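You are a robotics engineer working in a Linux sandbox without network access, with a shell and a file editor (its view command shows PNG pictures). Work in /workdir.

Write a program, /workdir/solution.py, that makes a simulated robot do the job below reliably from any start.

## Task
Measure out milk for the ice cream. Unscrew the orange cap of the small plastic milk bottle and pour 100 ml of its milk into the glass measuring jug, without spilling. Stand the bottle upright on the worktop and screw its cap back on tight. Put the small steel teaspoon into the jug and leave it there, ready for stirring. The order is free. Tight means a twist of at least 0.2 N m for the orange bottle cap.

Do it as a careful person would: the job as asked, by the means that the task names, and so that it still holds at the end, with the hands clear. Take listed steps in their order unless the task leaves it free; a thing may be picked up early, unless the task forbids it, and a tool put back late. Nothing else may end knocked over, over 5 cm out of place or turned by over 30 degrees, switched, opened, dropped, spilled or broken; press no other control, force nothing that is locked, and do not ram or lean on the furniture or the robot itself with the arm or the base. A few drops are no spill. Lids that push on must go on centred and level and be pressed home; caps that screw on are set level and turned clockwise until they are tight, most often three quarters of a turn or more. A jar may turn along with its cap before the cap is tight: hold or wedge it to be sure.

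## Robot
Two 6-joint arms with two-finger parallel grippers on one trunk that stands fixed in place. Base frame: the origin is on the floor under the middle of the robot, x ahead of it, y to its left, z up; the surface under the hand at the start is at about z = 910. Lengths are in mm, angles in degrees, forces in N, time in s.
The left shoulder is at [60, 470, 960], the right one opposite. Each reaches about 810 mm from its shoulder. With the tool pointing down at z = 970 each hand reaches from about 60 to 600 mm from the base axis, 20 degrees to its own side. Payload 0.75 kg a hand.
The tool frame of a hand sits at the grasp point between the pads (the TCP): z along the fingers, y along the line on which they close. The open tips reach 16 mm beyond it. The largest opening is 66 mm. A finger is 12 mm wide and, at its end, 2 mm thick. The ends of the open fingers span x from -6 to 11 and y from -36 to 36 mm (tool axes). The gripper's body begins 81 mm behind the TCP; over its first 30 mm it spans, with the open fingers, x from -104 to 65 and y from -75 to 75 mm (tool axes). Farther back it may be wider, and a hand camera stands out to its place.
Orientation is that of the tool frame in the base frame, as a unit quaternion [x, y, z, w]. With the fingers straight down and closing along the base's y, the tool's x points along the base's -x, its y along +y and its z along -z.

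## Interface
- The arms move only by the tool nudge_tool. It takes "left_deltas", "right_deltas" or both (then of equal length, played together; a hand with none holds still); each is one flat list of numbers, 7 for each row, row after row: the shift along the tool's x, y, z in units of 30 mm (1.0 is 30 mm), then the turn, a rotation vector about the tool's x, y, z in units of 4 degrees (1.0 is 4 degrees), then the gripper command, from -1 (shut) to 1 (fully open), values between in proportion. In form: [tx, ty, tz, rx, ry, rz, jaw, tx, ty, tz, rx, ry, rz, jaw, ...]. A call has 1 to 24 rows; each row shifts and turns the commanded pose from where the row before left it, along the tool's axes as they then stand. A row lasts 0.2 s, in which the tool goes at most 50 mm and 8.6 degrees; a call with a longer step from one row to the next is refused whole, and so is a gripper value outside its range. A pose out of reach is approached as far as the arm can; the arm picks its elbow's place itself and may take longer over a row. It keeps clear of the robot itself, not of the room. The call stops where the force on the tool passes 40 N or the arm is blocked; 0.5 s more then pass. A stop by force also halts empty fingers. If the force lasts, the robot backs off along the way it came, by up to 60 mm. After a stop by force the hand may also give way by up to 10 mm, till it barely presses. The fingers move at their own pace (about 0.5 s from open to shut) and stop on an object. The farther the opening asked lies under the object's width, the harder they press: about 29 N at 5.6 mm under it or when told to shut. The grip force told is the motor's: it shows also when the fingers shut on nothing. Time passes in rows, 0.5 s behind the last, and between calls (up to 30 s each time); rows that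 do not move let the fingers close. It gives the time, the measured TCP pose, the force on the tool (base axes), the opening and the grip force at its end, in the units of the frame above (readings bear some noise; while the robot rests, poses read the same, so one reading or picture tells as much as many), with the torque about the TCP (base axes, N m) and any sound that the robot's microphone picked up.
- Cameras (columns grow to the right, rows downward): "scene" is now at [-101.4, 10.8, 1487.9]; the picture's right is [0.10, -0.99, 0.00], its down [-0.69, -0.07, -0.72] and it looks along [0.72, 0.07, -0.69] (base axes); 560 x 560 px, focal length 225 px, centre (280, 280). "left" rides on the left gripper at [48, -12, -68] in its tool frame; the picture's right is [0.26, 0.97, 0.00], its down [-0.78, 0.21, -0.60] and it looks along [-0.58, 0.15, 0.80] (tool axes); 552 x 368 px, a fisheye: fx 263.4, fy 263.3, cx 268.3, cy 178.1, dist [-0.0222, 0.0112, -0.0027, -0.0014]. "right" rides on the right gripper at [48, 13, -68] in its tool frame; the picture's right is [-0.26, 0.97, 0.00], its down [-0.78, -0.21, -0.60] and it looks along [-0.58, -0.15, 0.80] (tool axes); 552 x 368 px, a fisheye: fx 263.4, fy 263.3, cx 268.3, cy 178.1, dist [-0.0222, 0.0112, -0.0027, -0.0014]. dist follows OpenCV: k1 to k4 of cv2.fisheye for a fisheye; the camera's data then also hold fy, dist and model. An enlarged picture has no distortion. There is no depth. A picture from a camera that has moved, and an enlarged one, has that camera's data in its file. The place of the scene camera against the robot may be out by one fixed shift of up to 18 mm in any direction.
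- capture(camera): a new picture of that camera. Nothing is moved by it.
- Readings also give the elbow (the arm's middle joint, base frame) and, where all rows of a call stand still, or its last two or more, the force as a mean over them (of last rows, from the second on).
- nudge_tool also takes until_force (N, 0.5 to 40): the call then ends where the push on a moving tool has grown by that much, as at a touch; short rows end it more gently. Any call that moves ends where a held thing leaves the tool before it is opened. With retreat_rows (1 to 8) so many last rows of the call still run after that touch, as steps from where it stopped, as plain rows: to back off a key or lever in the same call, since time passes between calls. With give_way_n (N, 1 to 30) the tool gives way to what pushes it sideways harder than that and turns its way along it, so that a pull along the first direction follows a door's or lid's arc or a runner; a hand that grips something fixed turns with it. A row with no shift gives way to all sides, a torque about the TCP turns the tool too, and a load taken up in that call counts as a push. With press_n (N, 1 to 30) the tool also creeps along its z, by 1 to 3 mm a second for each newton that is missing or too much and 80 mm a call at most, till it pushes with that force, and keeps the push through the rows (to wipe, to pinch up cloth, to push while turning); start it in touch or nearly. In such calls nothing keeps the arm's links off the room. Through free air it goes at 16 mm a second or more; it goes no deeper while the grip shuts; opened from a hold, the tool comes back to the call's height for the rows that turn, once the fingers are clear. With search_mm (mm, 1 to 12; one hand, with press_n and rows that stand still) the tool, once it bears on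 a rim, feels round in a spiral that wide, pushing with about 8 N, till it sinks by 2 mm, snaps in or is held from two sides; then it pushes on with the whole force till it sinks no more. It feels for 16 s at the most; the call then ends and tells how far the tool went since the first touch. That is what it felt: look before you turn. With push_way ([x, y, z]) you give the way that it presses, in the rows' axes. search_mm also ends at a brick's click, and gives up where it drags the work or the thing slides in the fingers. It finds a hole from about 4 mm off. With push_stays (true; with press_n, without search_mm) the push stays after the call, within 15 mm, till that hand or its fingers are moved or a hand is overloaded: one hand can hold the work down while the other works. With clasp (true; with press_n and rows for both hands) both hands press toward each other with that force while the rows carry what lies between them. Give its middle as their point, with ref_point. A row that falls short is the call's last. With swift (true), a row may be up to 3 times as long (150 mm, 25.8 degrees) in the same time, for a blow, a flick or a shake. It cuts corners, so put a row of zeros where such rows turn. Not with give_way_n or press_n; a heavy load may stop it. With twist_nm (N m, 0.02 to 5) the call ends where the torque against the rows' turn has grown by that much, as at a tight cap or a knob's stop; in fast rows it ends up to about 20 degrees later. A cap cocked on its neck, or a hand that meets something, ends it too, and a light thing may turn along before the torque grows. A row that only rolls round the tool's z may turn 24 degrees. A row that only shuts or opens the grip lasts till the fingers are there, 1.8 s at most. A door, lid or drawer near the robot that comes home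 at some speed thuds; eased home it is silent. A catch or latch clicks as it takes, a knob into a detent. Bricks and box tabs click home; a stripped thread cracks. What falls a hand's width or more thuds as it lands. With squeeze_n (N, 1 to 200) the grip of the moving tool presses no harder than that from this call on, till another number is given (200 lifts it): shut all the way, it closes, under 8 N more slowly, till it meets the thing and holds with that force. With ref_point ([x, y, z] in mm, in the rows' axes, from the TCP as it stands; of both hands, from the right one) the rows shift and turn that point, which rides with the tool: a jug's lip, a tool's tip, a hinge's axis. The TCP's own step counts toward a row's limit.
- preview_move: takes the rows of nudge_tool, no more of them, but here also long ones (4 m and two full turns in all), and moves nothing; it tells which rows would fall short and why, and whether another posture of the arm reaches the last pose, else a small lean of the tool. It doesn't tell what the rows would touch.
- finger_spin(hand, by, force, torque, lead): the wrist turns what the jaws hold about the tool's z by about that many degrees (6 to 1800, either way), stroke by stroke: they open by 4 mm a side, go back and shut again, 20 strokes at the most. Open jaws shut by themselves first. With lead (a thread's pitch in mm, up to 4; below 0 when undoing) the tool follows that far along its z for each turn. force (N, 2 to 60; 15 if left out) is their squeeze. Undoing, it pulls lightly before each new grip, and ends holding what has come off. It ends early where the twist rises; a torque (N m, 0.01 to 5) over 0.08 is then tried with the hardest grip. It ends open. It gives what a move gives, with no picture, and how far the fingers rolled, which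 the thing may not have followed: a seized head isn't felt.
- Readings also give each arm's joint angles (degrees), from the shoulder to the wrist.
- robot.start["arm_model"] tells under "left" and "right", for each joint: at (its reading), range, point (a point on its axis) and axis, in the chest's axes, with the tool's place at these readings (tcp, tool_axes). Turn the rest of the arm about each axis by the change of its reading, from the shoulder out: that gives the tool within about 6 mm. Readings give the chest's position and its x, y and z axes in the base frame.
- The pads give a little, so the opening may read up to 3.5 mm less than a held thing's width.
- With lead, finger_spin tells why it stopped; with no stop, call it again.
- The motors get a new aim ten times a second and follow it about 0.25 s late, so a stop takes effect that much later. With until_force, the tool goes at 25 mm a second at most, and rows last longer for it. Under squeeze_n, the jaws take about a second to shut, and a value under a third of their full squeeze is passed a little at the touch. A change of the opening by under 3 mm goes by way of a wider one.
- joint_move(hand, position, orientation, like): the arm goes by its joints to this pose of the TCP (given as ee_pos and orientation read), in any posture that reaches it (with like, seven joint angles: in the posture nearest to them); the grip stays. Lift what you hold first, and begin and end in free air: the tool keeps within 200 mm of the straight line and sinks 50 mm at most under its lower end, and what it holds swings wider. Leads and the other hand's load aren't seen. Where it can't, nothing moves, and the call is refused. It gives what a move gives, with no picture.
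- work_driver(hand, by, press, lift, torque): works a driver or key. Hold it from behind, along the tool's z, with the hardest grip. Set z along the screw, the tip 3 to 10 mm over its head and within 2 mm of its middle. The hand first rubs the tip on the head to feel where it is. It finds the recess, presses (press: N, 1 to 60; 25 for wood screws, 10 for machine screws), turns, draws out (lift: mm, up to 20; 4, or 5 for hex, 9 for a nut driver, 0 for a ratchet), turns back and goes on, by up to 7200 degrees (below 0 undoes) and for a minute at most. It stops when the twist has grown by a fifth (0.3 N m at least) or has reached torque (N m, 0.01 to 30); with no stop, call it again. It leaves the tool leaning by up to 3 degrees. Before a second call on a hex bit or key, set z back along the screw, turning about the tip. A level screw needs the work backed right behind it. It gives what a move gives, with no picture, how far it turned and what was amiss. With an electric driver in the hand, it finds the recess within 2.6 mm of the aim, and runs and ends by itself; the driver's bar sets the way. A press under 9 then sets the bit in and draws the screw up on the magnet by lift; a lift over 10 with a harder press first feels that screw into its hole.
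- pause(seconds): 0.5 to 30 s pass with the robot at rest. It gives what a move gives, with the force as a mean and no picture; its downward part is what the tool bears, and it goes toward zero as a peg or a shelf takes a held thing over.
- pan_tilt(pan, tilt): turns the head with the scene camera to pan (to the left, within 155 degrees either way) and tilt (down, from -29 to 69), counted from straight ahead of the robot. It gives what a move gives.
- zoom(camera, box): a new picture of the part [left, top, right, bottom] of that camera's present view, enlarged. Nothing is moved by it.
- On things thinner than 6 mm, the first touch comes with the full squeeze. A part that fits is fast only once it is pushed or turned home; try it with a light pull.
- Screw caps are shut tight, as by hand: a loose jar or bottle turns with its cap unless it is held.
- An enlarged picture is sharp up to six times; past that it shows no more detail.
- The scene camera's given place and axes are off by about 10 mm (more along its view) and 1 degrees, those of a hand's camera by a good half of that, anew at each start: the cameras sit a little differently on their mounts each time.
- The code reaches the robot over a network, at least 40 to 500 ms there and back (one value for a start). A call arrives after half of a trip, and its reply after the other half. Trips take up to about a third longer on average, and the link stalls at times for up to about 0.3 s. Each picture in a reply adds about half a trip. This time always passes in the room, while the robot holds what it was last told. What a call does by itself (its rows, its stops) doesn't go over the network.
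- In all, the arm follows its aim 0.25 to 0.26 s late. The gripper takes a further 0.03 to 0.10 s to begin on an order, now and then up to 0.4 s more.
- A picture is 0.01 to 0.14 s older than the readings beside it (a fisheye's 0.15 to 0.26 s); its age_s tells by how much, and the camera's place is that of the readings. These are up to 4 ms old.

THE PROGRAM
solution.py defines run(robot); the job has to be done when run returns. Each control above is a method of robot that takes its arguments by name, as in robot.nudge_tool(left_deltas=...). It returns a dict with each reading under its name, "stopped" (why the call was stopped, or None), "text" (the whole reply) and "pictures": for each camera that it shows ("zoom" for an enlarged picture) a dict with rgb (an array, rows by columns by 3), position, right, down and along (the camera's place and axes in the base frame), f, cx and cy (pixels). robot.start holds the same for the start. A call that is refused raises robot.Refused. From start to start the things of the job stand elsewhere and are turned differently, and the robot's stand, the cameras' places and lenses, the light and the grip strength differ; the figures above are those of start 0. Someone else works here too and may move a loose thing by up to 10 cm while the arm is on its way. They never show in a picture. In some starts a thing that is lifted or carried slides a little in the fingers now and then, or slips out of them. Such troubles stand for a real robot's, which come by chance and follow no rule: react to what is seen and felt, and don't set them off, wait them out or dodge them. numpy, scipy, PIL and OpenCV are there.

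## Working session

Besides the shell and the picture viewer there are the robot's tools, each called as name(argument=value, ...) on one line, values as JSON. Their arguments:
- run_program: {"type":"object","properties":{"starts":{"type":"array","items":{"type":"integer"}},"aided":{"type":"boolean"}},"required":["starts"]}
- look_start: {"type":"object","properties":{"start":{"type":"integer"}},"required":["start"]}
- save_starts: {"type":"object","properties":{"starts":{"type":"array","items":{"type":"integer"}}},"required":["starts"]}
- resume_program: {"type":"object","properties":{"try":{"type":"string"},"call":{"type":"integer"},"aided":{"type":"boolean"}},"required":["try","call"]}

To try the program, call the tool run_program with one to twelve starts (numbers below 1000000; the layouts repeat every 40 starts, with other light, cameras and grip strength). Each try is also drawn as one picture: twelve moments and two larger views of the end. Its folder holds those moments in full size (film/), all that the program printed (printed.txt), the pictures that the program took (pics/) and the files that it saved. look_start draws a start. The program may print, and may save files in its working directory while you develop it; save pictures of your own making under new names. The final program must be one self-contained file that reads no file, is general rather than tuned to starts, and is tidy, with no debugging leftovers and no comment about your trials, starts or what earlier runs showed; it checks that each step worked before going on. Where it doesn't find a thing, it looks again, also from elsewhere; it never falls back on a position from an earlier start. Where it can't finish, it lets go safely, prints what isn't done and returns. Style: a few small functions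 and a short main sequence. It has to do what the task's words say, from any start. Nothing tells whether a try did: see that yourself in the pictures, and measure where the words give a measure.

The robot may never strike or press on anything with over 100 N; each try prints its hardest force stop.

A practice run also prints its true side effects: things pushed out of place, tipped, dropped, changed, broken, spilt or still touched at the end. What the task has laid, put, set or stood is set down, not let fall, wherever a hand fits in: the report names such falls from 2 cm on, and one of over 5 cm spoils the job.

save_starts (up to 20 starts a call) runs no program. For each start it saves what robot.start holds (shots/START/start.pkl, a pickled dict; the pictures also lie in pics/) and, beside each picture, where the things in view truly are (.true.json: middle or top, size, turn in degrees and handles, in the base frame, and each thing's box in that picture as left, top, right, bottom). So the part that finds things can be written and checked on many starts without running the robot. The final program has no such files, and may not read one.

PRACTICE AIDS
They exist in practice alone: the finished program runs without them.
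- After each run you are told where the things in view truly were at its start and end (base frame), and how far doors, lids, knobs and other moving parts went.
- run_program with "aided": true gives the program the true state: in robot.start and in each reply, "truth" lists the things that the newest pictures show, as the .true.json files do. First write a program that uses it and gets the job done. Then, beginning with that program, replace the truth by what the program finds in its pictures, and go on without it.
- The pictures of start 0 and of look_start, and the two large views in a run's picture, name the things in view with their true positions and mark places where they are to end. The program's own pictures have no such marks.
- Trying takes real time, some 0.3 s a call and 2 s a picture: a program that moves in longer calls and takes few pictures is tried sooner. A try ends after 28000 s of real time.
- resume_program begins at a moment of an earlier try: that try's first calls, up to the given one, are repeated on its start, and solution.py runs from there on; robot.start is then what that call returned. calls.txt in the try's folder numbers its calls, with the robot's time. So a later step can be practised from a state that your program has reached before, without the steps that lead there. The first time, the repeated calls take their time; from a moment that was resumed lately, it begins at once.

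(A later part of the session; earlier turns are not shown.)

```bash
cd /workdir; cat src/a_base* src/b_view* src/c_shapes*
```

```text
"""Put the teaspoon into the jug, pour in 100 ml of milk and close the bottle again.

Lengths are in mm and angles in degrees. Things are found by fitting their outlines to the pictures.
"""
import time
from collections import namedtuple
from contextlib import suppress
from functools import partial
from itertools import chain, product

import cv2
import numpy as np
from scipy import ndimage
from scipy.spatial.transform import Rotation

X, Y, Z = np.eye(3)
WORKTOP = 910


class Failed(Exception):
    """A step that could not be done."""


class Dropped(Exception):
    """A hand has lost what it held, so that it has to be picked up anew."""


MISHAPS = Failed, Dropped


# ---------------------------------------------------------------- geometry

def unit(v):
    return v / np.linalg.norm(v, axis=-1, keepdims=True)


def turn(vector):
    return Rotation.from_rotvec(vector, degrees=True).as_matrix()


def rotvec(matrix):
    return Rotation.from_matrix(matrix).as_rotvec(degrees=True)


def heading(v):
    return np.degrees(np.arctan2(v[1], v[0]))


def gap(a, b):
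    """Horizontal distance."""
    return np.linalg.norm((a - b)[..., :2], axis=-1)


class Pose:
    """A place p with axes R. `@` chains poses or maps points, `+` shifts in the outer frame."""

    def __init__(self, p=(0, 0, 0), R=np.eye(3)):
        self.p, self.R = np.array(p, float), R

    def __matmul__(self, other):
        if isinstance(other, Pose):
            return Pose(self @ other.p, self.R @ other.R)
        return np.asarray(other) @ self.R.T + self.p

    def __add__(self, shift):
        return Pose(self.p + shift, self.R)

    def __sub__(self, shift):
        return Pose(self.p - shift, self.R)

    @property
    def inv(self):
        return Pose(-self.p @ self.R, self.R.T)

    def moved(self, shift=(0, 0, 0), angles=(0, 0, 0)):
        """Shifted and turned along its own axes."""
        return self @ Pose(shift, turn(angles))


def between(start, end, count):
    """Evenly spaced poses on the straight way from one pose to another, the last included."""
    shift, angles = end.p - start.p, rotvec(start.R.T @ end.R)
    return [Pose(start.p + shift * t, start.R @ turn(angles * t)) for t in np.arange(1, count + 1) / count]


def steps(start, end, step, angle):
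    """How many steps of so many mm and degrees lie between two poses."""
    way = start.inv @ end
    return int(max(np.linalg.norm(way.p) / step, np.linalg.norm(rotvec(way.R)) / angle)) + 1


def standing(place, yaw=0):
    return Pose([place[0], place[1], WORKTOP], turn(Z * yaw))


# ---------------------------------------------------------------- pictures

Edge = namedtuple("Edge", "channel least points inward")


class View:
    """A picture with its camera, split into channels that do not depend on the light."""

    def __init__(self, picture, camera=None):
        axes = np.column_stack([picture["right"], picture["down"], picture["along"]])
        self.camera = camera or Pose(picture["position"], Rotation.from_matrix(axes).as_matrix())
        self.rgb, self.f = picture["rgb"], picture["f"]
        self.centre = np.array([picture["cx"], picture["cy"]])
        self.lens = [*picture["dist"][::-1], 1] if picture.get("model") == "fisheye" else None
        r, g, b = np.moveaxis(np.log(cv2.GaussianBlur(self.rgb.astype(np.float32), (0, 0), 0.7) + 8), 2, 0)
        dark, orange, green = (c - np.median(c[r >= np.median(r)]) for c in (-(r + g + b) / 3, r - b, g - r))
        self.channels = {"dark": dark, "bright": -dark, "orange": orange, "green": green, "cap": np.tanh(orange),
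                         "white": -dark / 3 - orange, "label": 0.7 * np.tanh((dark / 2 + green) / 0.7)}

    def project(self, points):
        d = self.camera.inv @ points
        if self.lens is None:
            return self.centre + self.f * d[..., :2] / np.maximum(d[..., 2:], 1)
        angle = np.arctan2(np.linalg.norm(d[..., :2], axis=-1, keepdims=True), d[..., 2:])
        return self.centre + self.f * unit(d[..., :2] + 1e-9) * angle * np.polyval(self.lens, angle ** 2)

    def rays(self, pixels):
        a = (pixels - self.centre) / self.f + 1e-9
        radius = np.linalg.norm(a, axis=-1, keepdims=True)
        angle = np.arctan(radius) if self.lens is None else radius / np.polyval(self.lens, radius ** 2)
        return np.concatenate([unit(a) * np.sin(angle), np.cos(angle)], -1) @ self.camera.R.T

    def sample(self, channel, pixels):
        return ndimage.map_coordinates(self.channels[channel], [pixels[..., 1] - 0.5, pixels[..., 0] - 0.5],
                                       order=1, cval=np.nan)


def across(view, pose, edge, offsets):
    """An edge's pixels, their inward normals, and the channel's values at offsets along those."""
    pixels = view.project(pose @ edge.points)
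    normals = unit(np.gradient(pixels, axis=0) + 1e-9)[:, ::-1] * [1, -1]
    normals *= np.sign(np.sum(normals * (view.project(pose @ (edge.points + edge.inward)) - pixels), 1))[:, None]
    return pixels, normals, view.sample(edge.channel, pixels[:, None] + offsets[:, None] * normals[:, None])


def contrast(view, pose, edges, offset=1.5):
    """How clearly the edges show just there, from -1 to 1."""
    rises = [np.diff(across(view, pose, edge, np.array([-offset, offset]))[2]) / (3 * edge.least) for edge in edges]
    return np.tanh(np.nan_to_num(np.concatenate(rises))).mean()


def sweep(view, shape, poses, offset=1.5):
    """Of some poses the one at which a shape shows most clearly."""
    return max(poses, key=lambda pose: contrast(view, pose, shape(pose.inv @ view.camera.p), offset))


def trace(view, pose, edge, reach):
    """The strongest step near each point of an edge: its pixel, the normal, and whether it is clear."""
    offsets = np.arange(-reach - 2, reach + 2.1, 0.5)
    pixels, normals, values = across(view, pose, edge, offsets)
    rises = np.nan_to_num(ndimage.correlate1d(values, np.array([-1, -1, -1, 0, 1, 1, 1]) / 3, axis=1))
    best = np.argmax((rises * (1 - 0.4 * (offsets / reach) ** 2))[:, 4:-4], 1) + 4
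    a, b, c = (rises[np.arange(len(best)), best + k] for k in (-1, 0, 1))
    offset = offsets[best] + np.clip((c - a) / np.maximum(2 * b - a - c, 1e-6), -2, 2) / 4
    return pixels + offset[:, None] * normals, normals, b > edge.least


def fit(view, shape, guess, spread, reaches=(20, 12, 6, 3, 2, 2), pivot=0):
    """Move a shape from `guess` onto the picture's edges, by about `spread` along and about its axes at height `pivot`.

    Gives its pose and the share of its outline that was seen there.
    """
    def place(u):
        return guess.moved(Z * pivot).moved(*np.reshape(u * spread, (2, 3))).moved(-Z * pivot)

    def miss(u):
        return np.sum((view.project(place(u) @ points) - found) * normals, 1)[clear]

    u = np.zeros(6)
    for reach in reaches:
        edges = shape(place(u).inv @ view.camera.p)
        points = np.concatenate([edge.points for edge in edges])
        found, normals, clear = map(np.concatenate, zip(*(trace(view, place(u), edge, reach) for edge in edges)))
        error = miss(u)
        slope = np.array([miss(u + d) - error for d in np.eye(6) / 100]).T * 100
        step = np.zeros(6)
        for _ in range(8):
            weighted = slope.T / (max(reach / 4, 0.5) ** 2 + (error + slope @ step) ** 2)
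            step = -np.linalg.solve(weighted @ slope + np.eye(6), weighted @ error + u)
        u = u + step
    shown = np.isfinite(view.sample("dark", view.project(place(u) @ points))).sum()
    return place(u), np.sum(np.abs(miss(u)) < 1.2) / max(shown, 0.8 * len(points))


def best_fit(fits):
    return max(fits, key=lambda pair: pair[1])


def shifted(pose, within, step):
    """A pose at each place of a level grid around it."""
    line = np.arange(-within, within + step / 2, step)
    return [pose + [x, y, 0] for x, y in product(line, line)]


def zoom(robot, camera, view, place, half):
    """An enlarged picture round a place in a camera's present view, `half` pixels to each side."""
    column, row = np.clip(view.project(place), half, np.array(view.rgb.shape[1::-1]) - half).astype(int).tolist()
    box = [column - half, row - half, column + half, row + half]
    return View(robot.zoom(camera=camera, box=box)["pictures"]["zoom"], view.camera)


# ---------------------------------------------------------------- outlines, in each thing's own frame

WAIST, NECK, CAP_MIDDLE, BOTTLE_TOP, JUG_TOP = 140, 164, 175, 184, 116
FINGER_EDGES = (((14.4, 49.7, -18), (8.2, 37.1, 12), 14, -X),
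                ((6, 33, 16.3), (0, 33, 16.3), 6, -Z),
                ((-3.5, 33.4, 12), (-18.6, 37.5, -30), 16, X))
SPOON_PROFILE = np.array([[0, 2.5, 3], [3, 4.4, 3], [18, 4.7, 3], [55, 3.3, 8], [85, 2, 13.5], [93, 2.5, 12],
                          [97, 8, 11.5], [104, 12.6, 11], [115, 14.5, 10.5], [126, 12.8, 10], [135, 8.5, 9.5],
                          [140, 3.5, 9]])


def arc(eye, r, z, angles):
    """Points round the z axis; angle 0 faces the eye."""
    a = np.radians(angles + heading(eye))
    return np.column_stack(np.broadcast_arrays(r * np.cos(a), r * np.sin(a), z))


def towards_axis(points):
    return -unit(points * [1, 1, 0])


def band(eye, channel, least, r, low, high):
    """The two sides, the near lower edge and the near upper edge of a band round the z axis."""
    graze = np.degrees(np.arccos(min(r / np.hypot(*eye[:2]), 1)))
    sides = [arc(eye, r, np.linspace(low + 3, high - 3, int(high - low) // 4), a) for a in (graze, -graze)]
    front = np.linspace(13 - graze, graze - 13, 15)
    return [Edge(channel, least, side, towards_axis(side)) for side in sides] + [
        Edge(channel, least, arc(eye, r, low, front), Z), Edge(channel, least, arc(eye, r, high, front), -Z)]


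def cap_shape(eye):
    edges = band(eye, "cap", 0.2, 20.4, 166, BOTTLE_TOP)
    if eye[2] > BOTTLE_TOP:
        back = arc(eye, 19.9, BOTTLE_TOP, np.linspace(95, 265, 15))
        edges[3] = Edge("cap", 0.2, back, towards_axis(back))
    return edges


def bottle_shape(eye):
    ring = Edge("orange", 0.12, arc(eye, 31.2, 86, np.linspace(-60, 60, 15)), -Z)
    return band(eye, "label", 0.12, 31.2, 19.5, 81.7) + [ring] + cap_shape(eye)


def held_bottle_shape(eye):
    """The sides of the label, as far as the fingers leave them free, and the orange ring above it."""
    sides = band(eye, "dark", 0.1, 31.2, 19, 60)[:2]
    return sides + [Edge("orange", 0.12, arc(eye, 31.2, z, np.linspace(-60, 60, 25)), inward)
                    for z, inward in ((81.7, Z), (86, -Z))]


def held_cap_shape(eye):
    near, far = arc(eye, 20.4, 166, np.arange(-50, 51, 4)), arc(eye, 19.9, BOTTLE_TOP, np.arange(122, 239, 4))
    return [Edge("cap", 0.12, near, Z), Edge("cap", 0.12, far, towards_axis(far))]


def neck_shape(eye, span=180):
    """The white flange under the thread."""
    outer, inner = (arc(eye, r, NECK, np.linspace(-span, span, 50)) for r in (20.7, 17.7))
    return [Edge("white", 0.02, outer, towards_axis(outer)), Edge("white", 0.02, inner, -towards_axis(inner))]


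def half_neck_shape(eye):
    return neck_shape(eye, 72)


def jug_rim(eye, r, z, angles):
    """Like `arc`, with the spout at +x."""
    from_spout = (angles + heading(eye) + 180) % 360 - 180
    return arc(eye, r + 11.7 * np.exp(-(from_spout / 14) ** 2), z, angles)


def jug_bore(z):
    return 52.5 + 0.157 * z


def jug_shape(eye):
    inner = jug_rim(eye, 71.6, 114.9, np.arange(-180, 180, 6))
    far, near = jug_rim(eye, 75.7, 115.3, np.arange(102, 259, 6)), jug_rim(eye, 75.5, 110.3, np.arange(-78, 79, 6))
    return [Edge("green", 0.04, inner, -towards_axis(inner)), Edge("green", 0.04, far, towards_axis(far)),
            Edge("green", 0.04, near, towards_axis(near)),
            Edge("green", 0.02, arc(eye, 54.7, 2, np.linspace(-55, 55, 25)), Z),
            Edge("green", 0.015, arc(eye, 58.3, 7.4, np.linspace(115, 245, 25)), -Z)]


def spoon_side(sign):
    """The spoon's origin lies under the end of its handle, and +x points to the bowl."""
    x = np.r_[0:92:4, 93:141:2.6]
    return np.column_stack([x, sign * np.interp(x, *SPOON_PROFILE.T[:2]), np.interp(x, *SPOON_PROFILE.T[::2])])


def spoon_shape(eye):
    ends = [np.linspace([x, -2, z], [x, 2, z], 5) for x, _, z in SPOON_PROFILE[[0, -1]]]
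    return [Edge("dark", 0.06, spoon_side(sign), -sign * Y) for sign in (1, -1)] + [
        Edge("dark", 0.06, ends[0], X), Edge("dark", 0.06, ends[1], -X)]


def finger_shape(eye):
    return [Edge("dark", 0.3, np.linspace(a, b, count) * [1, sign, 1], inward)
            for a, b, count, inward in FINGER_EDGES for sign in (1, -1)]


# ---------------------------------------------------------------- finding things

def top_view(view, channel, height, near, within, step=2):
    """A channel redrawn as if seen from straight above, and the place that each of its cells shows."""
    line = np.arange(-within, within + 1, step)
    places = np.stack(np.broadcast_arrays(near[0] + line, near[1] + line[:, None], WORKTOP + height), -1)
    return np.nan_to_num(view.sample(channel, view.project(places)), nan=2).astype(np.float32), places


def matches(image, places, parts, around, yaws, least):
    """Scores and standing poses, best first, at which a top view is high along each part and low around them."""
    middle = around.mean(0) * [1, 1, 0]

    def mean(points, yaw):
        columns, rows = np.int32(np.round((points - middle) @ turn(Z * yaw).T / 2) + 55).T[:2]
        kernel = np.zeros((111, 111), np.float32)
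        kernel[rows, columns] = 1
        return cv2.filter2D(image, -1, kernel / kernel.sum(), borderType=cv2.BORDER_REPLICATE)

    scores = np.array([np.min([mean(part, yaw) for part in parts], 0) - 1.5 * mean(around, yaw) for yaw in yaws])
    best = scores.max(0)
    peaks = np.argwhere((best == ndimage.maximum_filter(best, 25)) & (best > least))
    return [(best[i, j], standing(places[i, j], yaws[scores[:, i, j].argmax()]).moved(-middle))
            for i, j in sorted(peaks, key=lambda at: -best[tuple(at)])[:3]]


def spoon_guesses(view, near, within):
    dark, places = top_view(view, "dark", 8, near, within)
    worktop = cv2.morphologyEx(cv2.medianBlur(dark, 5), cv2.MORPH_OPEN, np.ones((21, 21)))
    spots = np.clip(np.abs(dark - worktop) * 3 - 0.3, 0, 1)
    spots[worktop > 0.9] = 0.5
    bowl = arc(X, 9, 0, np.arange(0, 360, 15)) * [1.6, 1, 0] + X * 116
    around = np.concatenate([spoon_side(sign) * [1.2, 1, 1] + [-14, 14 * sign, 0] for sign in (1, -1)])
    parts = np.linspace(8 * X, 50 * X), np.linspace(50 * X, 92 * X), bowl
    return matches(cv2.GaussianBlur(spots, (0, 0), 0.8), places, parts, around, range(0, 360, 6), 0.4)


def jug_guesses(view, near, within):
    green, places = top_view(view, "green", JUG_TOP - 3, near, within)
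    lines = np.clip(cv2.morphologyEx(green, cv2.MORPH_TOPHAT, np.ones((9, 9))) * 5, 0, 1)
    inside, rim, outside = (arc(X, r, 0, np.arange(0, 360, 3)) for r in (63, 73.6, 84))
    for score, guess in matches(cv2.GaussianBlur(lines, (0, 0), 1), places, [rim], np.r_[inside, outside], [0], 0.15):
        pose = fit(view, jug_shape, guess, (20, 20, 20, 1, 1, 0.01), (20, 12, 6, 3))[0]
        yield score, sweep(view, jug_shape, [pose.moved(angles=Z * yaw) for yaw in range(0, 360, 4)])


def bottle_guesses(view, near, within):
    """Orange blobs, each as far off as a cap of that apparent width would be."""
    orange, green = view.channels["orange"], view.channels["green"]
    blobs, count = ndimage.label(ndimage.binary_closing((orange > 0.75) & (green < -0.38) & (orange + green > 0.15)))
    sizes = np.bincount(blobs.ravel())[1:]
    for index in np.argsort(-sizes)[:min(8, np.sum(sizes > 25))]:
        rays = view.rays(np.argwhere(blobs == index + 1)[:, ::-1] + 0.5)
        middle = unit(rays.max(0) + rays.min(0))
        cap = view.camera.p + middle * 41 / (np.ptp(rays @ unit(np.cross(middle, Z))) + 0.5 / view.f)
        if gap(cap, near) < within:
            for lean in (0 * X, 4 * X, -4 * X, 4 * Y, -4 * Y):
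                yield 0.7, Pose(cap, turn(lean)).moved(-Z * CAP_MIDDLE)


Thing = namedtuple("Thing", "name shape guesses spread middle enough")
SPOON = Thing("teaspoon", spoon_shape, spoon_guesses, (10, 8, 4, 0.3, 0.3, 6), (70, 0, 7), 0.55)
JUG = Thing("jug", jug_shape, jug_guesses, (20, 20, 20, 3, 3, 8), (0, 0, 60), 0.42)
BOTTLE = Thing("bottle", bottle_shape, bottle_guesses, (20, 20, 20, 4, 4, 1), (0, 0, 90), 0.57)


def find(view, thing, near, within):
    """How well a thing shows within that distance of the pose where it is expected (0 to 1), and its pose."""
    best, unmoved = (0, None), [] if thing is SPOON else [(2 * thing.enough - 0.44, near)]
    for score, guess in chain(unmoved, thing.guesses(view, near @ thing.middle, within)):
        pose, share = best_fit(fit(view, thing.shape, guess, thing.spread, reaches)
                               for reaches in ((20, 12, 6, 3, 2, 2), (8, 5, 3, 2)))
        if (score + share) / 2 > best[0] and abs(pose.p[2] - WORKTOP) < 60 and pose.R[2, 2] > 0.97:
            best = (score + share) / 2, pose
        if best[0] > 0.75:
            break
    return best


class Head:
    """The scene camera. Its tilt and height are corrected by the jug, which stands upright on the worktop."""

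    def __init__(self, robot):
        self.robot = robot
        robot.pan_tilt(pan=0, tilt=42)
        self.wide = View(robot.capture(camera="scene")["pictures"]["scene"])
        jug, camera = self.locate(JUG), self.wide.camera
        if jug:
            level = turn(np.degrees(np.cross(jug.R[:, 2], Z)))
            self.wide.camera = Pose([*camera.p[:2], WORKTOP - (level @ (jug.p - camera.p))[2]], level @ camera.R)

    def zoom(self, place, half=47):
        return zoom(self.robot, "scene", self.wide, place, half)

    def inspect(self, thing, near):
        return find(self.zoom(near @ thing.middle), thing, near, 120)

    def study_jug(self, near):
        """An enlarged picture of the jug, and the jug's pose in it."""
        view = self.zoom(near @ JUG.middle)
        quality, jug = find(view, JUG, near, 120)
        if quality < JUG.enough:
            raise Failed("the jug was not seen")
        return view, jug

    def locate(self, thing, near=None):
        """A thing's pose, or None. It is looked for at `near` first, then all over the worktop."""
        quality, pose = self.inspect(thing, near) if near else (0, None)
        if quality < thing.enough:
            guesses = [guess for tile in np.array([[500, 210, 950], [500, -210, 950]])
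                       for guess in thing.guesses(self.zoom(tile, int(self.wide.f * 0.45)), tile, 290)]
            tried = []
            for _, guess in sorted(guesses, key=lambda pair: -pair[0]):
                if quality < 0.7 and len(tried) < 4 and all(gap(guess.p, place) > 30 for place in tried):
                    tried.append(guess.p)
                    quality, pose = max((quality, pose), self.inspect(thing, guess), key=lambda pair: pair[0])
        return pose if quality >= thing.enough else None

    def grounded(self, pose):
        """A pose with its distance taken from where the line of sight meets the worktop."""
        ray = pose.p - self.wide.camera.p
        return standing(pose.p + ray * (WORKTOP - pose.p[2]) / ray[2], heading(pose.R[:, 0]))
```

```bash
cd /workdir; cat src/d_hand* src/e_scene*
```

```text
# ---------------------------------------------------------------- arms

UPPER_ARM, FOREARM, WRIST, BEND = 305.9, 300, 200, 11.31
LOWEST, HIGHEST = np.array([-170, -95, 40, -170, 12, -173]), np.array([170, 66, 170, 170, 124, 173])
FORWARD, EMPTY = turn(Y * 90), 0.6
HAND_BALLS = np.array([[0, 35, -30, 18], [0, -35, -30, 18], [0, 55, -95, 26], [0, -55, -95, 26], [0, 0, -115, 35],
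                       [-82, 0, -100, 28], [-45, 0, -115, 22], [48, 0, -85, 25], [0, 0, -160, 35]])


def pointing(azimuth, pitch):
    """Tool axes that point that way and dip by `pitch`, with the hand's camera below."""
    return turn(Z * azimuth) @ turn(Y * pitch) @ FORWARD


def swung(pose, shift):
    """A tool's pose with the fingertips shifted a little to the side by the wrist, which has the least friction."""
    return Pose(pose.p + shift, turn(np.degrees(np.cross(pose.R[:, 2], shift)) / WRIST) @ pose.R)


def raised(pose, height):
    return pose + Z * max(WORKTOP + height - pose.p[2], 0)


class Arm:
    """The kinematics of one arm. Side is 1 for the right one and -1 for the left."""

    def __init__(self, side):
        self.side, self.shoulder = side, np.array([60, -470 * side, 960])

    def elbow(self, q):
        return self.shoulder + turn(Z * self.side * q[0]) @ turn(Y * (q[1] + BEND)) @ Z * UPPER_ARM

    def tool(self, q):
        forearm = turn(Z * self.side * q[0]) @ turn(Y * (q[1] + q[2] - 90))
        axes = forearm @ turn(X * self.side * q[3]) @ turn(Y * q[4]) @ turn(X * self.side * q[5]) @ FORWARD
        return Pose(self.elbow(q) + forearm[:, 0] * FOREARM + axes[:, 2] * WRIST, axes)

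    def stretch(self, pose):
        """How far out from the shoulder the wrist is."""
        return gap(pose @ (-Z * WRIST), self.shoulder)

    def joints(self, pose):
        wrist = pose @ (-Z * WRIST) - self.shoulder
        reach = np.linalg.norm(wrist)
        upper, lower = (np.degrees(np.arccos(np.clip((a * a + reach ** 2 - b * b) / (2 * a * reach), -1, 1)))
                        for a, b in ((UPPER_ARM, FOREARM), (FOREARM, UPPER_ARM)))
        rise = np.degrees(np.arcsin(wrist[2] / reach))
        lean, dip = 90 - rise - upper - BEND, lower - rise
        m = (turn(Z * heading(wrist)) @ turn(Y * dip)).T @ pose.R @ FORWARD.T
        roll, bend, spin = np.degrees([np.arctan2(m[1, 0], -m[2, 0]), np.arccos(np.clip(m[0, 0], -1, 1)),
                                       np.arctan2(m[0, 1], m[0, 2])])
        return np.array([self.side * heading(wrist), lean, dip + 90 - lean, self.side * roll, bend, self.side * spin])

    def room(self, pose, tubes=()):
        """The least margin of a pose: in mm to the worktop and to upright tubes, and 2 for each degree of a joint."""
        q = self.joints(pose)
        balls = np.r_[pose @ HAND_BALLS[:, :3], np.linspace(pose @ (-Z * WRIST), self.elbow(q), 7)]
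        radii = np.r_[HAND_BALLS[:, 3], [40] * 7]
        margins = [2 * (q - LOWEST), 2 * (HIGHEST - q), balls[:, 2] - radii - WORKTOP]
        for foot, radius, wall, height in tubes:
            outside = np.maximum([np.abs(gap(balls, foot) - radius) - wall, balls[:, 2] - WORKTOP - height], 0)
            margins.append(np.hypot(*outside) - radii)
        return min(margin.min() for margin in margins)


class Hand(Arm):
    """An arm with its gripper and camera. It learns two errors of its soft joints as it goes:

    `lag`, by how much each joint stays behind its command (a bias, and a part that depends on the way it turns),
    and `slack`, by how much each joint truly differs from its reading. `seat` is a held thing's pose in the tool frame,
    and `rest` the tool's pose in which a lifted thing can be set down.
    """

    def __init__(self, robot, name):
        super().__init__(1 if name == "right" else -1)
        self.robot, self.name, self.jaw, self.laden = robot, name, 1, False
        self.lag = np.array([[0.05, 0.15], [-0.9, 1.1], [-0.1, 0.45], [0, 0.25], [0, 0.25], [0.05, 0.2]])
        self.lag_doubt = np.array([np.diag(sigma) ** 2 for sigma in [(0.1, 0.05), (0.4, 0.4)] + [(0.2, 0.07)] * 4])
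        self.slack, self.landmark = np.zeros(6), np.zeros(2)
        self.slack_doubt = np.diag([1.5, 1.5, 1.5, 2.5, 2.5, 2.5, 500, 500]) ** 2
        self.read(robot.start)
        self.settle()
        self.last_look, self.sighting, self.seat, self.rest = self.q, None, None, None
        self.mount = self.find_mount(robot.start["pictures"][name])

    def find_mount(self, picture):
        """The camera's pose in the tool frame, corrected by the look of the open fingers."""
        given = self.pose.inv @ View(picture).camera
        view = View(picture, given)
        fingers, share = best_fit(fit(view, finger_shape, Pose(shift), [6] * 3 + [0.4] * 3, (40, 40, 20, 10, 5, 3))
                                  for shift in product((-10, 0, 10), repeat=3))
        return fingers.inv @ given if share > 0.5 else given

    @property
    def pose(self):
        return self.tool(self.q + self.slack)

    @property
    def goal(self):
        return self.tool(self.aim + self.slack)

    def angles(self, pose):
        """The joint readings for a pose, which is drawn in towards the shoulder as far as the arm needs."""
        while (self.joints(pose) - self.slack)[2] < LOWEST[2] - 3:
            pose = pose + 2 * unit((self.shoulder - pose @ (-Z * WRIST)) * [1, 1, 0.2])
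        return np.clip(self.joints(pose) - self.slack, LOWEST - 3, HIGHEST + 0.5)

    def read(self, reply):
        axes = Rotation.from_quat(reply[self.name + "_orientation"]).as_matrix()
        self.q = self.joints(Pose(reply[self.name + "_ee_pos"], axes))
        self.width = reply[self.name + "_width"]

    def settle(self):
        """Take the present readings as what was commanded, as they are after a stop."""
        self.aim, self.command, self.lead = self.q, self.tool(self.q), np.zeros(6)

    def load_changed(self):
        self.lag_doubt[:, 0, 0] += np.array([0.2, 0.4, 0.5, 0.5, 0.7, 0.3]) ** 2

    def strain(self, q):
        """A factor on each joint's lag. That of the shoulder grows with the weight it bears."""
        return np.array([1, max(self.stretch(self.tool(q)) - 110 + 200 * self.laden, 130) / 340, 1, 1, 1, 1])

    def ahead(self, q):
        """The pose to command so that the joints come to q."""
        return self.tool(np.clip(q + self.lead * self.strain(q), LOWEST - 5, HIGHEST + 1.5))

    def send(self, poses, **options):
        """Command these poses, in rows rounded as the robot takes them. Gives the reason if it stopped on the way."""
        rows = []
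        for pose in poses:
            for command in between(self.command, pose, steps(self.command, pose, 45, 8)):
                step = self.command.inv @ command
                shift, angles = step.p.round(1), rotvec(step.R).round(2)
                self.command = self.command.moved(shift, angles)
                rows.append([*(shift / 30), *(angles / 4), self.jaw])
        for first in range(0, len(rows), 24):
            deltas = np.ravel(rows[first:first + 24]).astype(float).tolist()
            reply = self.robot.nudge_tool(**{self.name + "_deltas": deltas}, **options)
            self.read(reply)
            if reply["stopped"]:
                self.settle()
                self.load_changed()
                break
        if self.seat and self.width < EMPTY:
            self.seat, self.laden = None, False
            raise Dropped(f"the {self.name} hand lost its hold")
        return reply["stopped"]

    def follow(self, path, free=True, **options):
        """Go through joint angles, leading each joint by its lag. In free air, learn from what is left over."""
        start, way, poses = self.q, np.zeros(6), []
        last = self.q if path[0] is self.aim else self.aim
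        for q in path:
            turning = np.abs(q - last) > 0.12
            way, last = np.where(turning, np.sign(q - last), way), np.where(turning, q, last)
            self.lead = np.where(turning, self.lag[:, 0] + way * self.lag[:, 1], self.lead)
            poses.append(self.ahead(q))
        stopped = self.send(poses, **options)
        if stopped:
            return stopped
        self.aim, far = path[-1], np.linalg.norm(self.q - start) / 60
        driven = np.maximum(way * (self.q - start), way * (self.aim - self.q)) > 0.08
        for j in np.flatnonzero(driven & free):
            doubt = self.lag_doubt[j] + np.diag([0.04 + 0.3 * far, 0.02 + (0.2 if j == 1 else 0.04) * far]) ** 2
            h = np.array([1, way[j]]) * self.strain(self.q)[j]
            gain = doubt @ h / (h @ doubt @ h + (0.15 if j < 3 else 0.3) ** 2)
            self.lag[j] += gain * np.clip(self.aim[j] - self.q[j], -2, 2)
            self.lag_doubt[j] = doubt - np.outer(gain, h @ doubt)
        return None

    def move(self, pose, step=22, angle=5, tries=1, **options):
        """Go in a straight line, by so many mm and degrees a row. Further tries take out what is left."""
        path = [self.angles(each) for each in between(self.goal, pose, steps(self.goal, pose, step, angle))]
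        stopped = self.follow(path, **options)
        for _ in range(tries - 1):
            if not stopped and np.linalg.norm(self.pose.p - pose.p) > 0.8:
                stopped = self.follow([self.aim], **options)
        return stopped

    def travel(self, pose, height=250):
        """Rise to that height over the worktop, go over to a pose by the joints, and come down on it."""
        if self.goal.p[2] < WORKTOP + height - 20:
            self.go(raised(self.goal, height))
        path = [self.aim]
        for q in np.linspace(self.aim, self.angles(raised(pose, height)), 150):
            if steps(self.tool(path[-1]), self.tool(q), 26, 6) > 1:
                path.append(q)
        if self.follow(path[1:] + [q]):
            raise Failed(f"the {self.name} hand was stopped on its way")
        if pose.p[2] < WORKTOP + height:
            self.go(pose)

    def go(self, pose, **options):
        """Like `move`, where nothing may be in the way."""
        if self.move(pose, **options):
            raise Failed(f"the {self.name} hand was stopped on its way")

    def touch_down(self, pose, above, below):
        """Sink past a pose until something bears the hand, and stay there, barely pressing. Tells if it touched."""
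        self.move(pose + Z * above, step=10)
        offset = np.clip(self.pose.p[2] - self.goal.p[2], -3, 3)
        for height in np.arange(above - 5, -below - 8, -5):
            before = self.pose.p[2]
            stopped = self.move(pose + Z * height, free=False)
            if stopped or self.pose.p[2] > max(self.goal.p[2] + offset + 5.5, before - 1.5):
                self.aim, self.laden, self.rest = self.q, False, None
                self.send([self.ahead(self.q)])
                self.load_changed()
                return True
        return False

    def grip(self, jaw):
        self.jaw, self.seat, self.laden, self.rest = jaw, None, False, None
        self.send([self.command] * 3)
        return self.width

    def release(self):
        """Open the fingers and draw them straight back."""
        self.grip(1)
        self.aim = self.q
        self.move(self.goal.moved(-Z * 36), step=4)
        self.move(self.goal.moved(-Z * (20 if self.goal.R[2, 2] < -0.7 else 120)))

    def look(self):
        """A picture from the hand, taken after the camera's delay has passed."""
        time.sleep(0.3)
        return View(self.robot.capture(camera=self.name)["pictures"][self.name], self.pose @ self.mount)

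    def locate(self, thing, near, fresh=False):
        """Where an upright thing is, as this hand sees it, or None. `fresh` if it last looked at another."""
        quality, pose = find(self.look(), thing, near, 170)
        if quality < thing.enough:
            return None
        seen = self.pose.inv @ pose
        self.learn(seen, fresh)
        pose = self.pose @ seen
        return standing(pose @ thing.middle, heading(pose.R[:, 0]))

    def learn(self, seen, fresh):
        """Kalman update of the slack from a thing, seen in the tool frame, that stands upright on the worktop."""
        def error(state):
            thing = self.tool(self.q + state[:6]) @ seen
            return np.r_[thing @ (Z * 120) - [*state[6:], WORKTOP + 120], np.degrees(axes @ thing.R[:, 2])]

        place = (self.pose @ seen).p
        along = unit((place - (self.pose @ self.mount).p) * [1, 1, 0])
        axes = np.array([along, np.cross(Z, along)])
        doubt = self.slack_doubt
        doubt[:6, :6] += np.eye(6) * (0.02 + (np.linalg.norm(self.q - self.last_look) / 150) ** 2)
        if fresh or np.linalg.norm(place[:2] - self.landmark) > 25:
            doubt[6:], doubt[:, 6:], self.landmark = 0, 0, place[:2]
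            doubt[6:, 6:] = np.eye(2) * 500 ** 2
        state = np.r_[self.slack, self.landmark]
        slope = np.array([error(state + d) - error(state) for d in np.eye(8) / 100]).T * 100
        gain = doubt @ slope.T @ np.linalg.inv(slope @ doubt @ slope.T + np.diag([2, 2, 2, 2, 0.4]) ** 2)
        state -= gain @ error(state)
        self.slack, self.landmark, self.last_look = state[:6], state[6:], self.q
        self.slack_doubt = doubt - gain @ slope @ doubt

    def own(self, pose):
        """A pose that the head gave, shifted to where this hand finds it."""
        if self.sighting is None:
            return pose
        q, seen, by_head = self.sighting
        return pose + (self.tool(q + self.slack) @ seen - by_head) * [1, 1, 0]

    def park(self):
        self.jaw = -1 if self.seat else 1
        self.travel(Pose([300, -470 * self.side, WORKTOP + 250], pointing(0, 90)))


# ---------------------------------------------------------------- the scene

def best_of(options, rooms, wanted=10):
    """Of (cost, option) pairs the cheapest with the wanted room, else the one with most: its room and itself."""
    best = -np.inf, None
    for _, option in sorted(options, key=lambda pair: pair[0]):
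        room = min(rooms(option))
        if room > best[0] + 1:
            best = room, option
        if room >= wanted:
            break
    return best


class Scene:
    """The head, the hands, where the things were last seen, how far the bottle was tipped, and the ml poured."""

    def __init__(self, robot):
        self.robot, self.places, self.tilt, self.volume = robot, {}, 61, 0
        self.hands = [Hand(robot, "left"), Hand(robot, "right")]
        self.clear()
        self.head = Head(robot)

    def clear(self):
        """Open and park the hands that hold nothing."""
        for hand in self.hands:
            if abs(hand.pose.p[1]) < 440 and not hand.seat:
                hand.park()

    def let_go(self):
        """Set down what the hands still hold, the bottle last, and park them."""
        for hand in sorted(self.hands, key=lambda hand: hand.width):
            if hand.seat and hand.rest:
                for pose in (hand.goal, hand.rest):
                    hand.move(raised(pose, 210), step=14, angle=4)
                hand.touch_down(hand.rest, 40, 30)
            if hand.jaw < 1:
                hand.release()
        self.clear()

    def look_for(self, thing, again=True):
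        """Where a thing stands now. If it does not show, look again with the empty hands out of the way."""
        pose = self.head.locate(thing, self.places.get(thing))
        if not pose and again:
            self.clear()
            pose = self.head.locate(thing)
            if not pose:
                raise Failed(f"the {thing.name} was not found")
        if pose:
            self.places[thing] = self.head.grounded(pose)
        return self.places[thing]

    def tubes(self, hand, bottle=True):
        """What a hand keeps clear of, each as (foot, radius, half the wall's thickness, height)."""
        parts = (0, 72, 4, JUG_TOP), (76, 0, 12, JUG_TOP), (-95, 0, 12, 106), (-114, 0, 12, 106)
        tubes = [(hand.own(self.places[JUG]) @ (X * x), *size) for x, *size in parts]
        return tubes + [(hand.own(self.places[BOTTLE]).p, 0, 32, BOTTLE_TOP)] * bottle

    def compare(self, hand, thing):
        """A thing as a hand sees it, or None. The head looks too, so that the hand can use what the head sees."""
        seen = hand.locate(thing, hand.own(self.places[thing]), fresh=True)
        if seen and not hand.sighting:
            by_head = self.look_for(thing, again=False)
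            if gap(seen.p, by_head.p) < 70:
                hand.sighting = hand.q, hand.pose.inv @ seen.p, by_head.p
        return seen

    def sight(self, hand):
        """Take a hand to where it sees the jug, unless it has been compared with the head before."""
        for swing in (0, 25, -25):
            if not hand.sighting:
                jug = self.places[JUG].p
                azimuth = heading(jug - hand.shoulder) + swing
                hand.travel(Pose(jug + turn(Z * azimuth) @ [-190, 0, 250], pointing(azimuth, 60)))
                self.compare(hand, JUG)
        if not hand.sighting:
            raise Failed(f"the {hand.name} hand did not see the jug")


def retry(step, *arguments, after=Failed):
    """Do a step, and begin it anew up to three times where it fails."""
    for _ in range(3):
        try:
            return step(*arguments)
        except after as reason:
            print(f"Trying again, as {reason}.")
    return step(*arguments)
```

```bash
cd /workdir; cat src/f_spoon* src/g_bottle*
```

```text
# ---------------------------------------------------------------- the teaspoon

SPOON_HOLD, TIPS, BOWL_TIP = 32, 16, np.array([138, 0, 8])


def spoon_grasp(hand, spoon, tubes):
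    """The most upright grasp of the handle, as the tool's pose in the spoon's frame."""
    options = [(abs(pitch + 3) + 3 * abs(roll) + 2 * abs(yaw),
                Pose(X * (SPOON_HOLD + abs(roll) / 2), turn(Z * yaw) @ turn(X * roll) @ turn(Y * (180 + pitch))))
               for pitch, roll, yaw in product(range(-24, 25, 8), range(-24, 25, 8), (0, 7, -7))]
    return best_of([(cost, tips.moved(-Z * TIPS)) for cost, tips in options],
                   lambda grasp: (hand.room((spoon @ grasp).moved(-Z * back), tubes) for back in (0, 45)))


def spoon_drop(hand, grasp, jug, tubes):
    """The tool's poses with the held spoon over the jug, and on its bottom, leaning as far as there is room."""
    bowl = grasp.inv @ BOWL_TIP
    lean = np.degrees(np.arctan2(bowl[2] - TIPS, -bowl[0]))

    def holding(azimuth, slope, offset, height):
        axes = pointing(azimuth, 90 - slope + lean) @ turn(Z * 180)
        return Pose(jug.p + turn(Z * azimuth) @ [offset, 0, height] - axes @ bowl, axes)

    ahead = heading(jug.p - hand.shoulder)
    options = [(slope + abs(abs(swing) - 20) / 10,
                (holding(ahead + swing, slope + 14, -35, JUG_TOP + 22), holding(ahead + swing, slope, -40, 8)))
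               for swing, slope in product((-65, -50, -35, -22, -14, 14, 22, 35, 50, 65), (54, 60, 66, 72, 78))]
    return best_of(options, lambda poses: (hand.room(pose, tubes) for pose in poses), 8)


def spoon_plan(scene):
    """The hand to take the spoon, and where it has to lay it for the other one if it cannot reach the jug."""
    spoon, jug, tubes, grasps, merits = scene.places[SPOON], scene.places[JUG], scene.tubes, {}, {}
    for hand in scene.hands:
        room, grasp = grasps[hand] = spoon_grasp(hand, hand.own(spoon), tubes(hand))
        room = min(room, spoon_drop(hand, grasp, hand.own(jug), tubes(hand))[0])
        if room > 3:
            merits[hand] = min(room, 8) + 30 * abs(grasp.R[2, 2])
    if merits:
        return max(merits, key=merits.get), None
    taker, other = sorted(scene.hands, key=lambda hand: gap(hand.shoulder, jug.p))
    giver = other if grasps[other][0] > -5 else taker
    upright = Pose([SPOON_HOLD, 0, TIPS], turn(Y * 180))

    def rooms(place):
        yield giver.room(giver.own(place) @ grasps[giver][1], tubes(giver))
        yield from (taker.room(taker.own(place) @ upright + Z * height, tubes(taker)) for height in (0, 45))

    options = [(abs(x - 380) + abs(y) / 2 + abs(yaw - 20) / 3, standing([x, y], yaw).moved(-X * SPOON_HOLD))
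               for x, y, yaw in product((380, 420), (0, 60, -60), range(-100, 101, 20))]
    return giver, best_of(options, rooms)[1]


def see_spoon(hand, near):
    """The spoon as a hand sees it. Steel may hardly show, so less will do where it lies as expected."""
    quality, spoon = find(hand.look(), SPOON, near, 170)
    if quality < 0.4 or quality < SPOON.enough and gap(spoon.p, near.p) > 25:
        raise Failed("the hand did not see the teaspoon")
    return spoon


def pick_spoon(scene, hand):
    """Grip the handle with the fingertips and lift it."""
    spoon = hand.own(scene.places[SPOON])
    for back in (100, 45, 45, 45):
        room, grasp = spoon_grasp(hand, spoon, scene.tubes(hand))
        if room < -5:
            raise Failed("there is no room to grip the teaspoon")
        over = (spoon @ grasp).moved([back / 5, 0, -back])
        (hand.travel if back > 45 or gap(over.p, hand.goal.p) > 70 else hand.go)(over)
        spoon, before = see_spoon(hand, spoon), spoon
        if back == 45 and gap(spoon @ SPOON.middle, before @ SPOON.middle) < 15:
            break
    pose, hand.jaw = standing(spoon.p, heading(spoon.R[:, 0])) @ grasp, -0.2
    hand.touch_down(pose, 14, 22)
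    hand.move(hand.goal - Z * 16 * abs(pose.R[2, 1]), free=False)
    hand.grip(-1)
    if hand.move(hand.pose + Z * 40, step=10) or not EMPTY < hand.width < 14:
        lay_down(hand, pose)
        raise Failed("the teaspoon was not in the fingers")
    hand.seat, hand.rest = grasp.inv, pose


def lay_down(hand, pose):
    hand.touch_down(pose, 14, 22)
    hand.grip(-0.2)
    hand.move(pose.moved(-Z * 45))
    hand.jaw = 1


def stand_spoon(scene, hand):
    """Stand the held spoon in the jug and let it lean there."""
    for _ in range(4):
        planned = scene.places[JUG]
        jug = hand.own(planned)
        over, inside = spoon_drop(hand, hand.seat.inv, jug, scene.tubes(hand))[1]
        hand.travel(over, 270)
        if gap(scene.look_for(JUG, again=False).p, planned.p) < 10:
            break
    hand.go(inside + Z * 60, step=14)
    seen, share = fit(hand.look(), jug_shape, jug, (8, 8, 8, 0.2, 0.2, 3))
    if share > 0.25:
        over, inside = over + (seen.p - jug.p), inside + (seen.p - jug.p)
    hand.go(inside + Z * 20, step=12)
    hand.go(inside + Z * 2, step=6)
    hand.grip(0)
    hand.move(inside + Z * 35, step=7)
    hand.move(over.moved(-Z * 15))
    hand.park()


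def jug_floor(scene):
    """How dark the jug's bottom looks, cell by cell."""
    view, jug = scene.head.study_jug(scene.places[JUG])
    cells = np.array([[x, y, 14] for x, y in product(range(-50, 51, 2), repeat=2) if np.hypot(x, y) < 50])
    return view.sample("dark", view.project(jug @ cells))


def put_spoon_in_jug(scene):
    for _ in range(3):
        scene.let_go()
        scene.look_for(JUG), scene.look_for(BOTTLE), scene.look_for(SPOON)
        empty, (hand, relay) = jug_floor(scene), spoon_plan(scene)
        scene.sight(hand)
        pick_spoon(scene, hand)
        if not relay:
            stand_spoon(scene, hand)
            if np.mean(np.abs(jug_floor(scene) - empty) > 0.3) < 0.015:
                raise Failed("the teaspoon does not show in the jug")
            del scene.places[SPOON]
            return
        pose = hand.own(relay) @ hand.seat.inv
        hand.travel(pose + Z * 30)
        lay_down(hand, pose)
    raise Failed("no hand can take the teaspoon to the jug")


# ---------------------------------------------------------------- holding the bottle

GRIP_HEIGHT, GRIP_PITCH, CARRY_HEIGHT, LIFTING_REACH, ROLL = 68, 12, 140, 495, 160
SIDE_GRIP = Pose(Z * GRIP_HEIGHT, pointing(0, GRIP_PITCH))


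def side_grasp(hand, place, tubes, backs=(0, 80, 170)):
    """The tool's pose round the bottle's label. It points a little forward of the arm, so that the wrist stays bent."""
    ahead = heading(place - hand.shoulder)
    options = [(abs(swing - 22), standing(place, ahead - hand.side * swing) @ SIDE_GRIP) for swing in range(16, 77, 6)]
    return best_of(options, lambda grasp: (hand.room(grasp.moved(-Z * back), tubes) for back in backs))


def top_grasp(hand, place, roll):
    """The tool's pose on the cap, rolled clockwise."""
    return Pose(standing(place) @ (Z * (CAP_MIDDLE + 7)), pointing(heading(place - hand.shoulder) - roll, 90))


def workplace(scene, pourer, helper):
    """A free place where one hand can hold the bottle from the side while the other turns its cap."""
    tubes = scene.tubes(pourer, bottle=False)
    if SPOON in scene.places:
        tubes += [(scene.places[SPOON] @ (X * x), 0, 10, 0) for x in (20, 70, 120)]

    def rooms(place):
        yield helper.room(top_grasp(helper, place, 0) + Z * 20, tubes)
        yield from (side_grasp(hand, place, tubes)[0] for hand in (pourer, helper))
        yield from (gap(place, foot) - radius - wall - 60 for foot, radius, wall, _ in tubes)

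    options = [(abs(x - 355) + abs(y - 130), standing([x, -helper.side * y]).p)
               for x, y in product((355, 380, 405), range(130, 251, 20))]
    return best_of(options, rooms)[1]


def take_bottle(scene, hand):
    """Close a hand round the standing bottle, looking at it again and again on the way."""
    bottle = hand.own(scene.look_for(BOTTLE))
    for back in (170, 170, 100, 60, 40):
        room, grasp = side_grasp(hand, bottle.p, scene.tubes(hand, bottle=False))
        if room < -5:
            raise Failed(f"the {hand.name} hand has no room to grip the bottle")
        if gap(hand.goal.p, grasp.moved(-Z * back).p) > 110:
            hand.travel(grasp.moved(-Z * back))
        hand.go(grasp.moved(-Z * back), tries=3 if back < 100 else 1)
        bottle, before = scene.compare(hand, BOTTLE) if back == 170 else hand.locate(BOTTLE, bottle), bottle
        if not bottle or back < 170 and gap(bottle.p, before.p) > 20:
            hand.go(grasp.moved(-Z * 170))
            raise Failed("the bottle was not where it had been")
    grasp = standing(bottle.p, heading(grasp.R[:, 2])) @ SIDE_GRIP
    hand.go(grasp.moved(-Z * 32), tries=3)
    if hand.move(grasp.moved(Z * 2), step=8) or not close_on_bottle(hand):
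        hand.release()
        raise Failed("the bottle was not in the fingers")


def close_on_bottle(hand):
    if not 54 < hand.grip(-1) < 63:
        return False
    hand.seat = hand.pose.inv @ standing(hand.pose.p, heading(hand.pose.R[:, 2]))
    return check_seat(hand)


def check_seat(hand):
    """Look how the bottle sits in the fingers. Tells if they still hold it by its label, not by its narrow waist."""
    view = hand.look()
    guess = sweep(view, held_bottle_shape, [(hand.pose @ hand.seat).moved(Z * z) for z in range(-75, 10)], 3)
    bottle, share = fit(view, held_bottle_shape, guess, (3, 1, 4, 0.5, 3, 0.01), pivot=GRIP_HEIGHT)
    if hand.width <= 54:
        hand.seat = hand.seat.moved(Z * (hand.seat.inv.p[2] - WAIST))
    elif share > 0.4:
        hand.seat = hand.pose.inv @ bottle
    return hand.width > 54 and hand.seat.inv.p[2] < GRIP_HEIGHT + 12


def stand_bottle(hand, place):
    """Lower the held bottle upright onto a place below it."""
    pose = standing(place, heading(hand.goal.R[:, 2])) @ hand.seat.inv
    if hand.pose.p[2] > pose.p[2] + 30:
        hand.move(pose + Z * 30, step=14)
    if not hand.touch_down(pose, 12, 40):
        raise Failed("the bottle did not meet the worktop")


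def regrip(hand):
    """Let the bottle settle on the worktop, and take it anew by its label."""
    grasp = standing((hand.pose @ hand.seat).p, heading(hand.pose.R[:, 2])) @ SIDE_GRIP
    hand.grip(1)
    if np.linalg.norm(grasp.p - hand.pose.p) > 6:
        hand.move(grasp, step=5, tries=2)
    if not close_on_bottle(hand):
        raise Failed("the bottle was not in the fingers")


def lift_bottle(hand):
    """Lift the held bottle higher than the jug. Where the arm is too far out to bear it, draw it in first."""
    hand.aim = hand.q
    for _ in range(3):
        excess = hand.stretch(hand.pose) - LIFTING_REACH
        if excess > 0:
            inward = -unit(hand.pose.R[:, 2] * [1, 1, 0])
            hand.move(hand.pose + inward * (excess + 15) + Z * 6, step=5, free=False)
    hand.rest, hand.laden = hand.pose, True
    for height, step in ((25, 6), (CARRY_HEIGHT, 14)):
        stopped = hand.move(hand.rest + Z * height, step=step)
        if not check_seat(hand) or stopped:
            stand_bottle(hand, (hand.rest @ hand.seat).p)
            regrip(hand)
            raise Failed("the bottle slid in the fingers")


def bring_bottle(hand, grasp):
    """Carry the lifted bottle to where the hand would have it in that grasp, and stand it there."""
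    bottle = grasp @ SIDE_GRIP.inv
    hand.go(bottle @ hand.seat.inv + Z * CARRY_HEIGHT, step=18, angle=4)
    check_seat(hand)
    stand_bottle(hand, bottle.p)


def fetch_bottle(scene, pourer, helper):
    """Stand the bottle at the workplace, unless it is there."""
    scene.let_go()
    scene.look_for(JUG)
    bottle = scene.look_for(BOTTLE)
    place = workplace(scene, pourer, helper)
    if gap(bottle.p, place) > 25:
        grasps = {hand: side_grasp(hand, hand.own(bottle).p, scene.tubes(hand, bottle=False)) for hand in scene.hands}
        hand = max(grasps, key=lambda hand: 10 * min(grasps[hand][0], 8) - hand.stretch(grasps[hand][1]))
        take_bottle(scene, hand)
        retry(lift_bottle, hand)
        retry(bring_bottle, hand, side_grasp(hand, hand.own(standing(place)).p, scene.tubes(hand, bottle=False))[1])
        hand.release()
        scene.places[BOTTLE] = standing(place)
```

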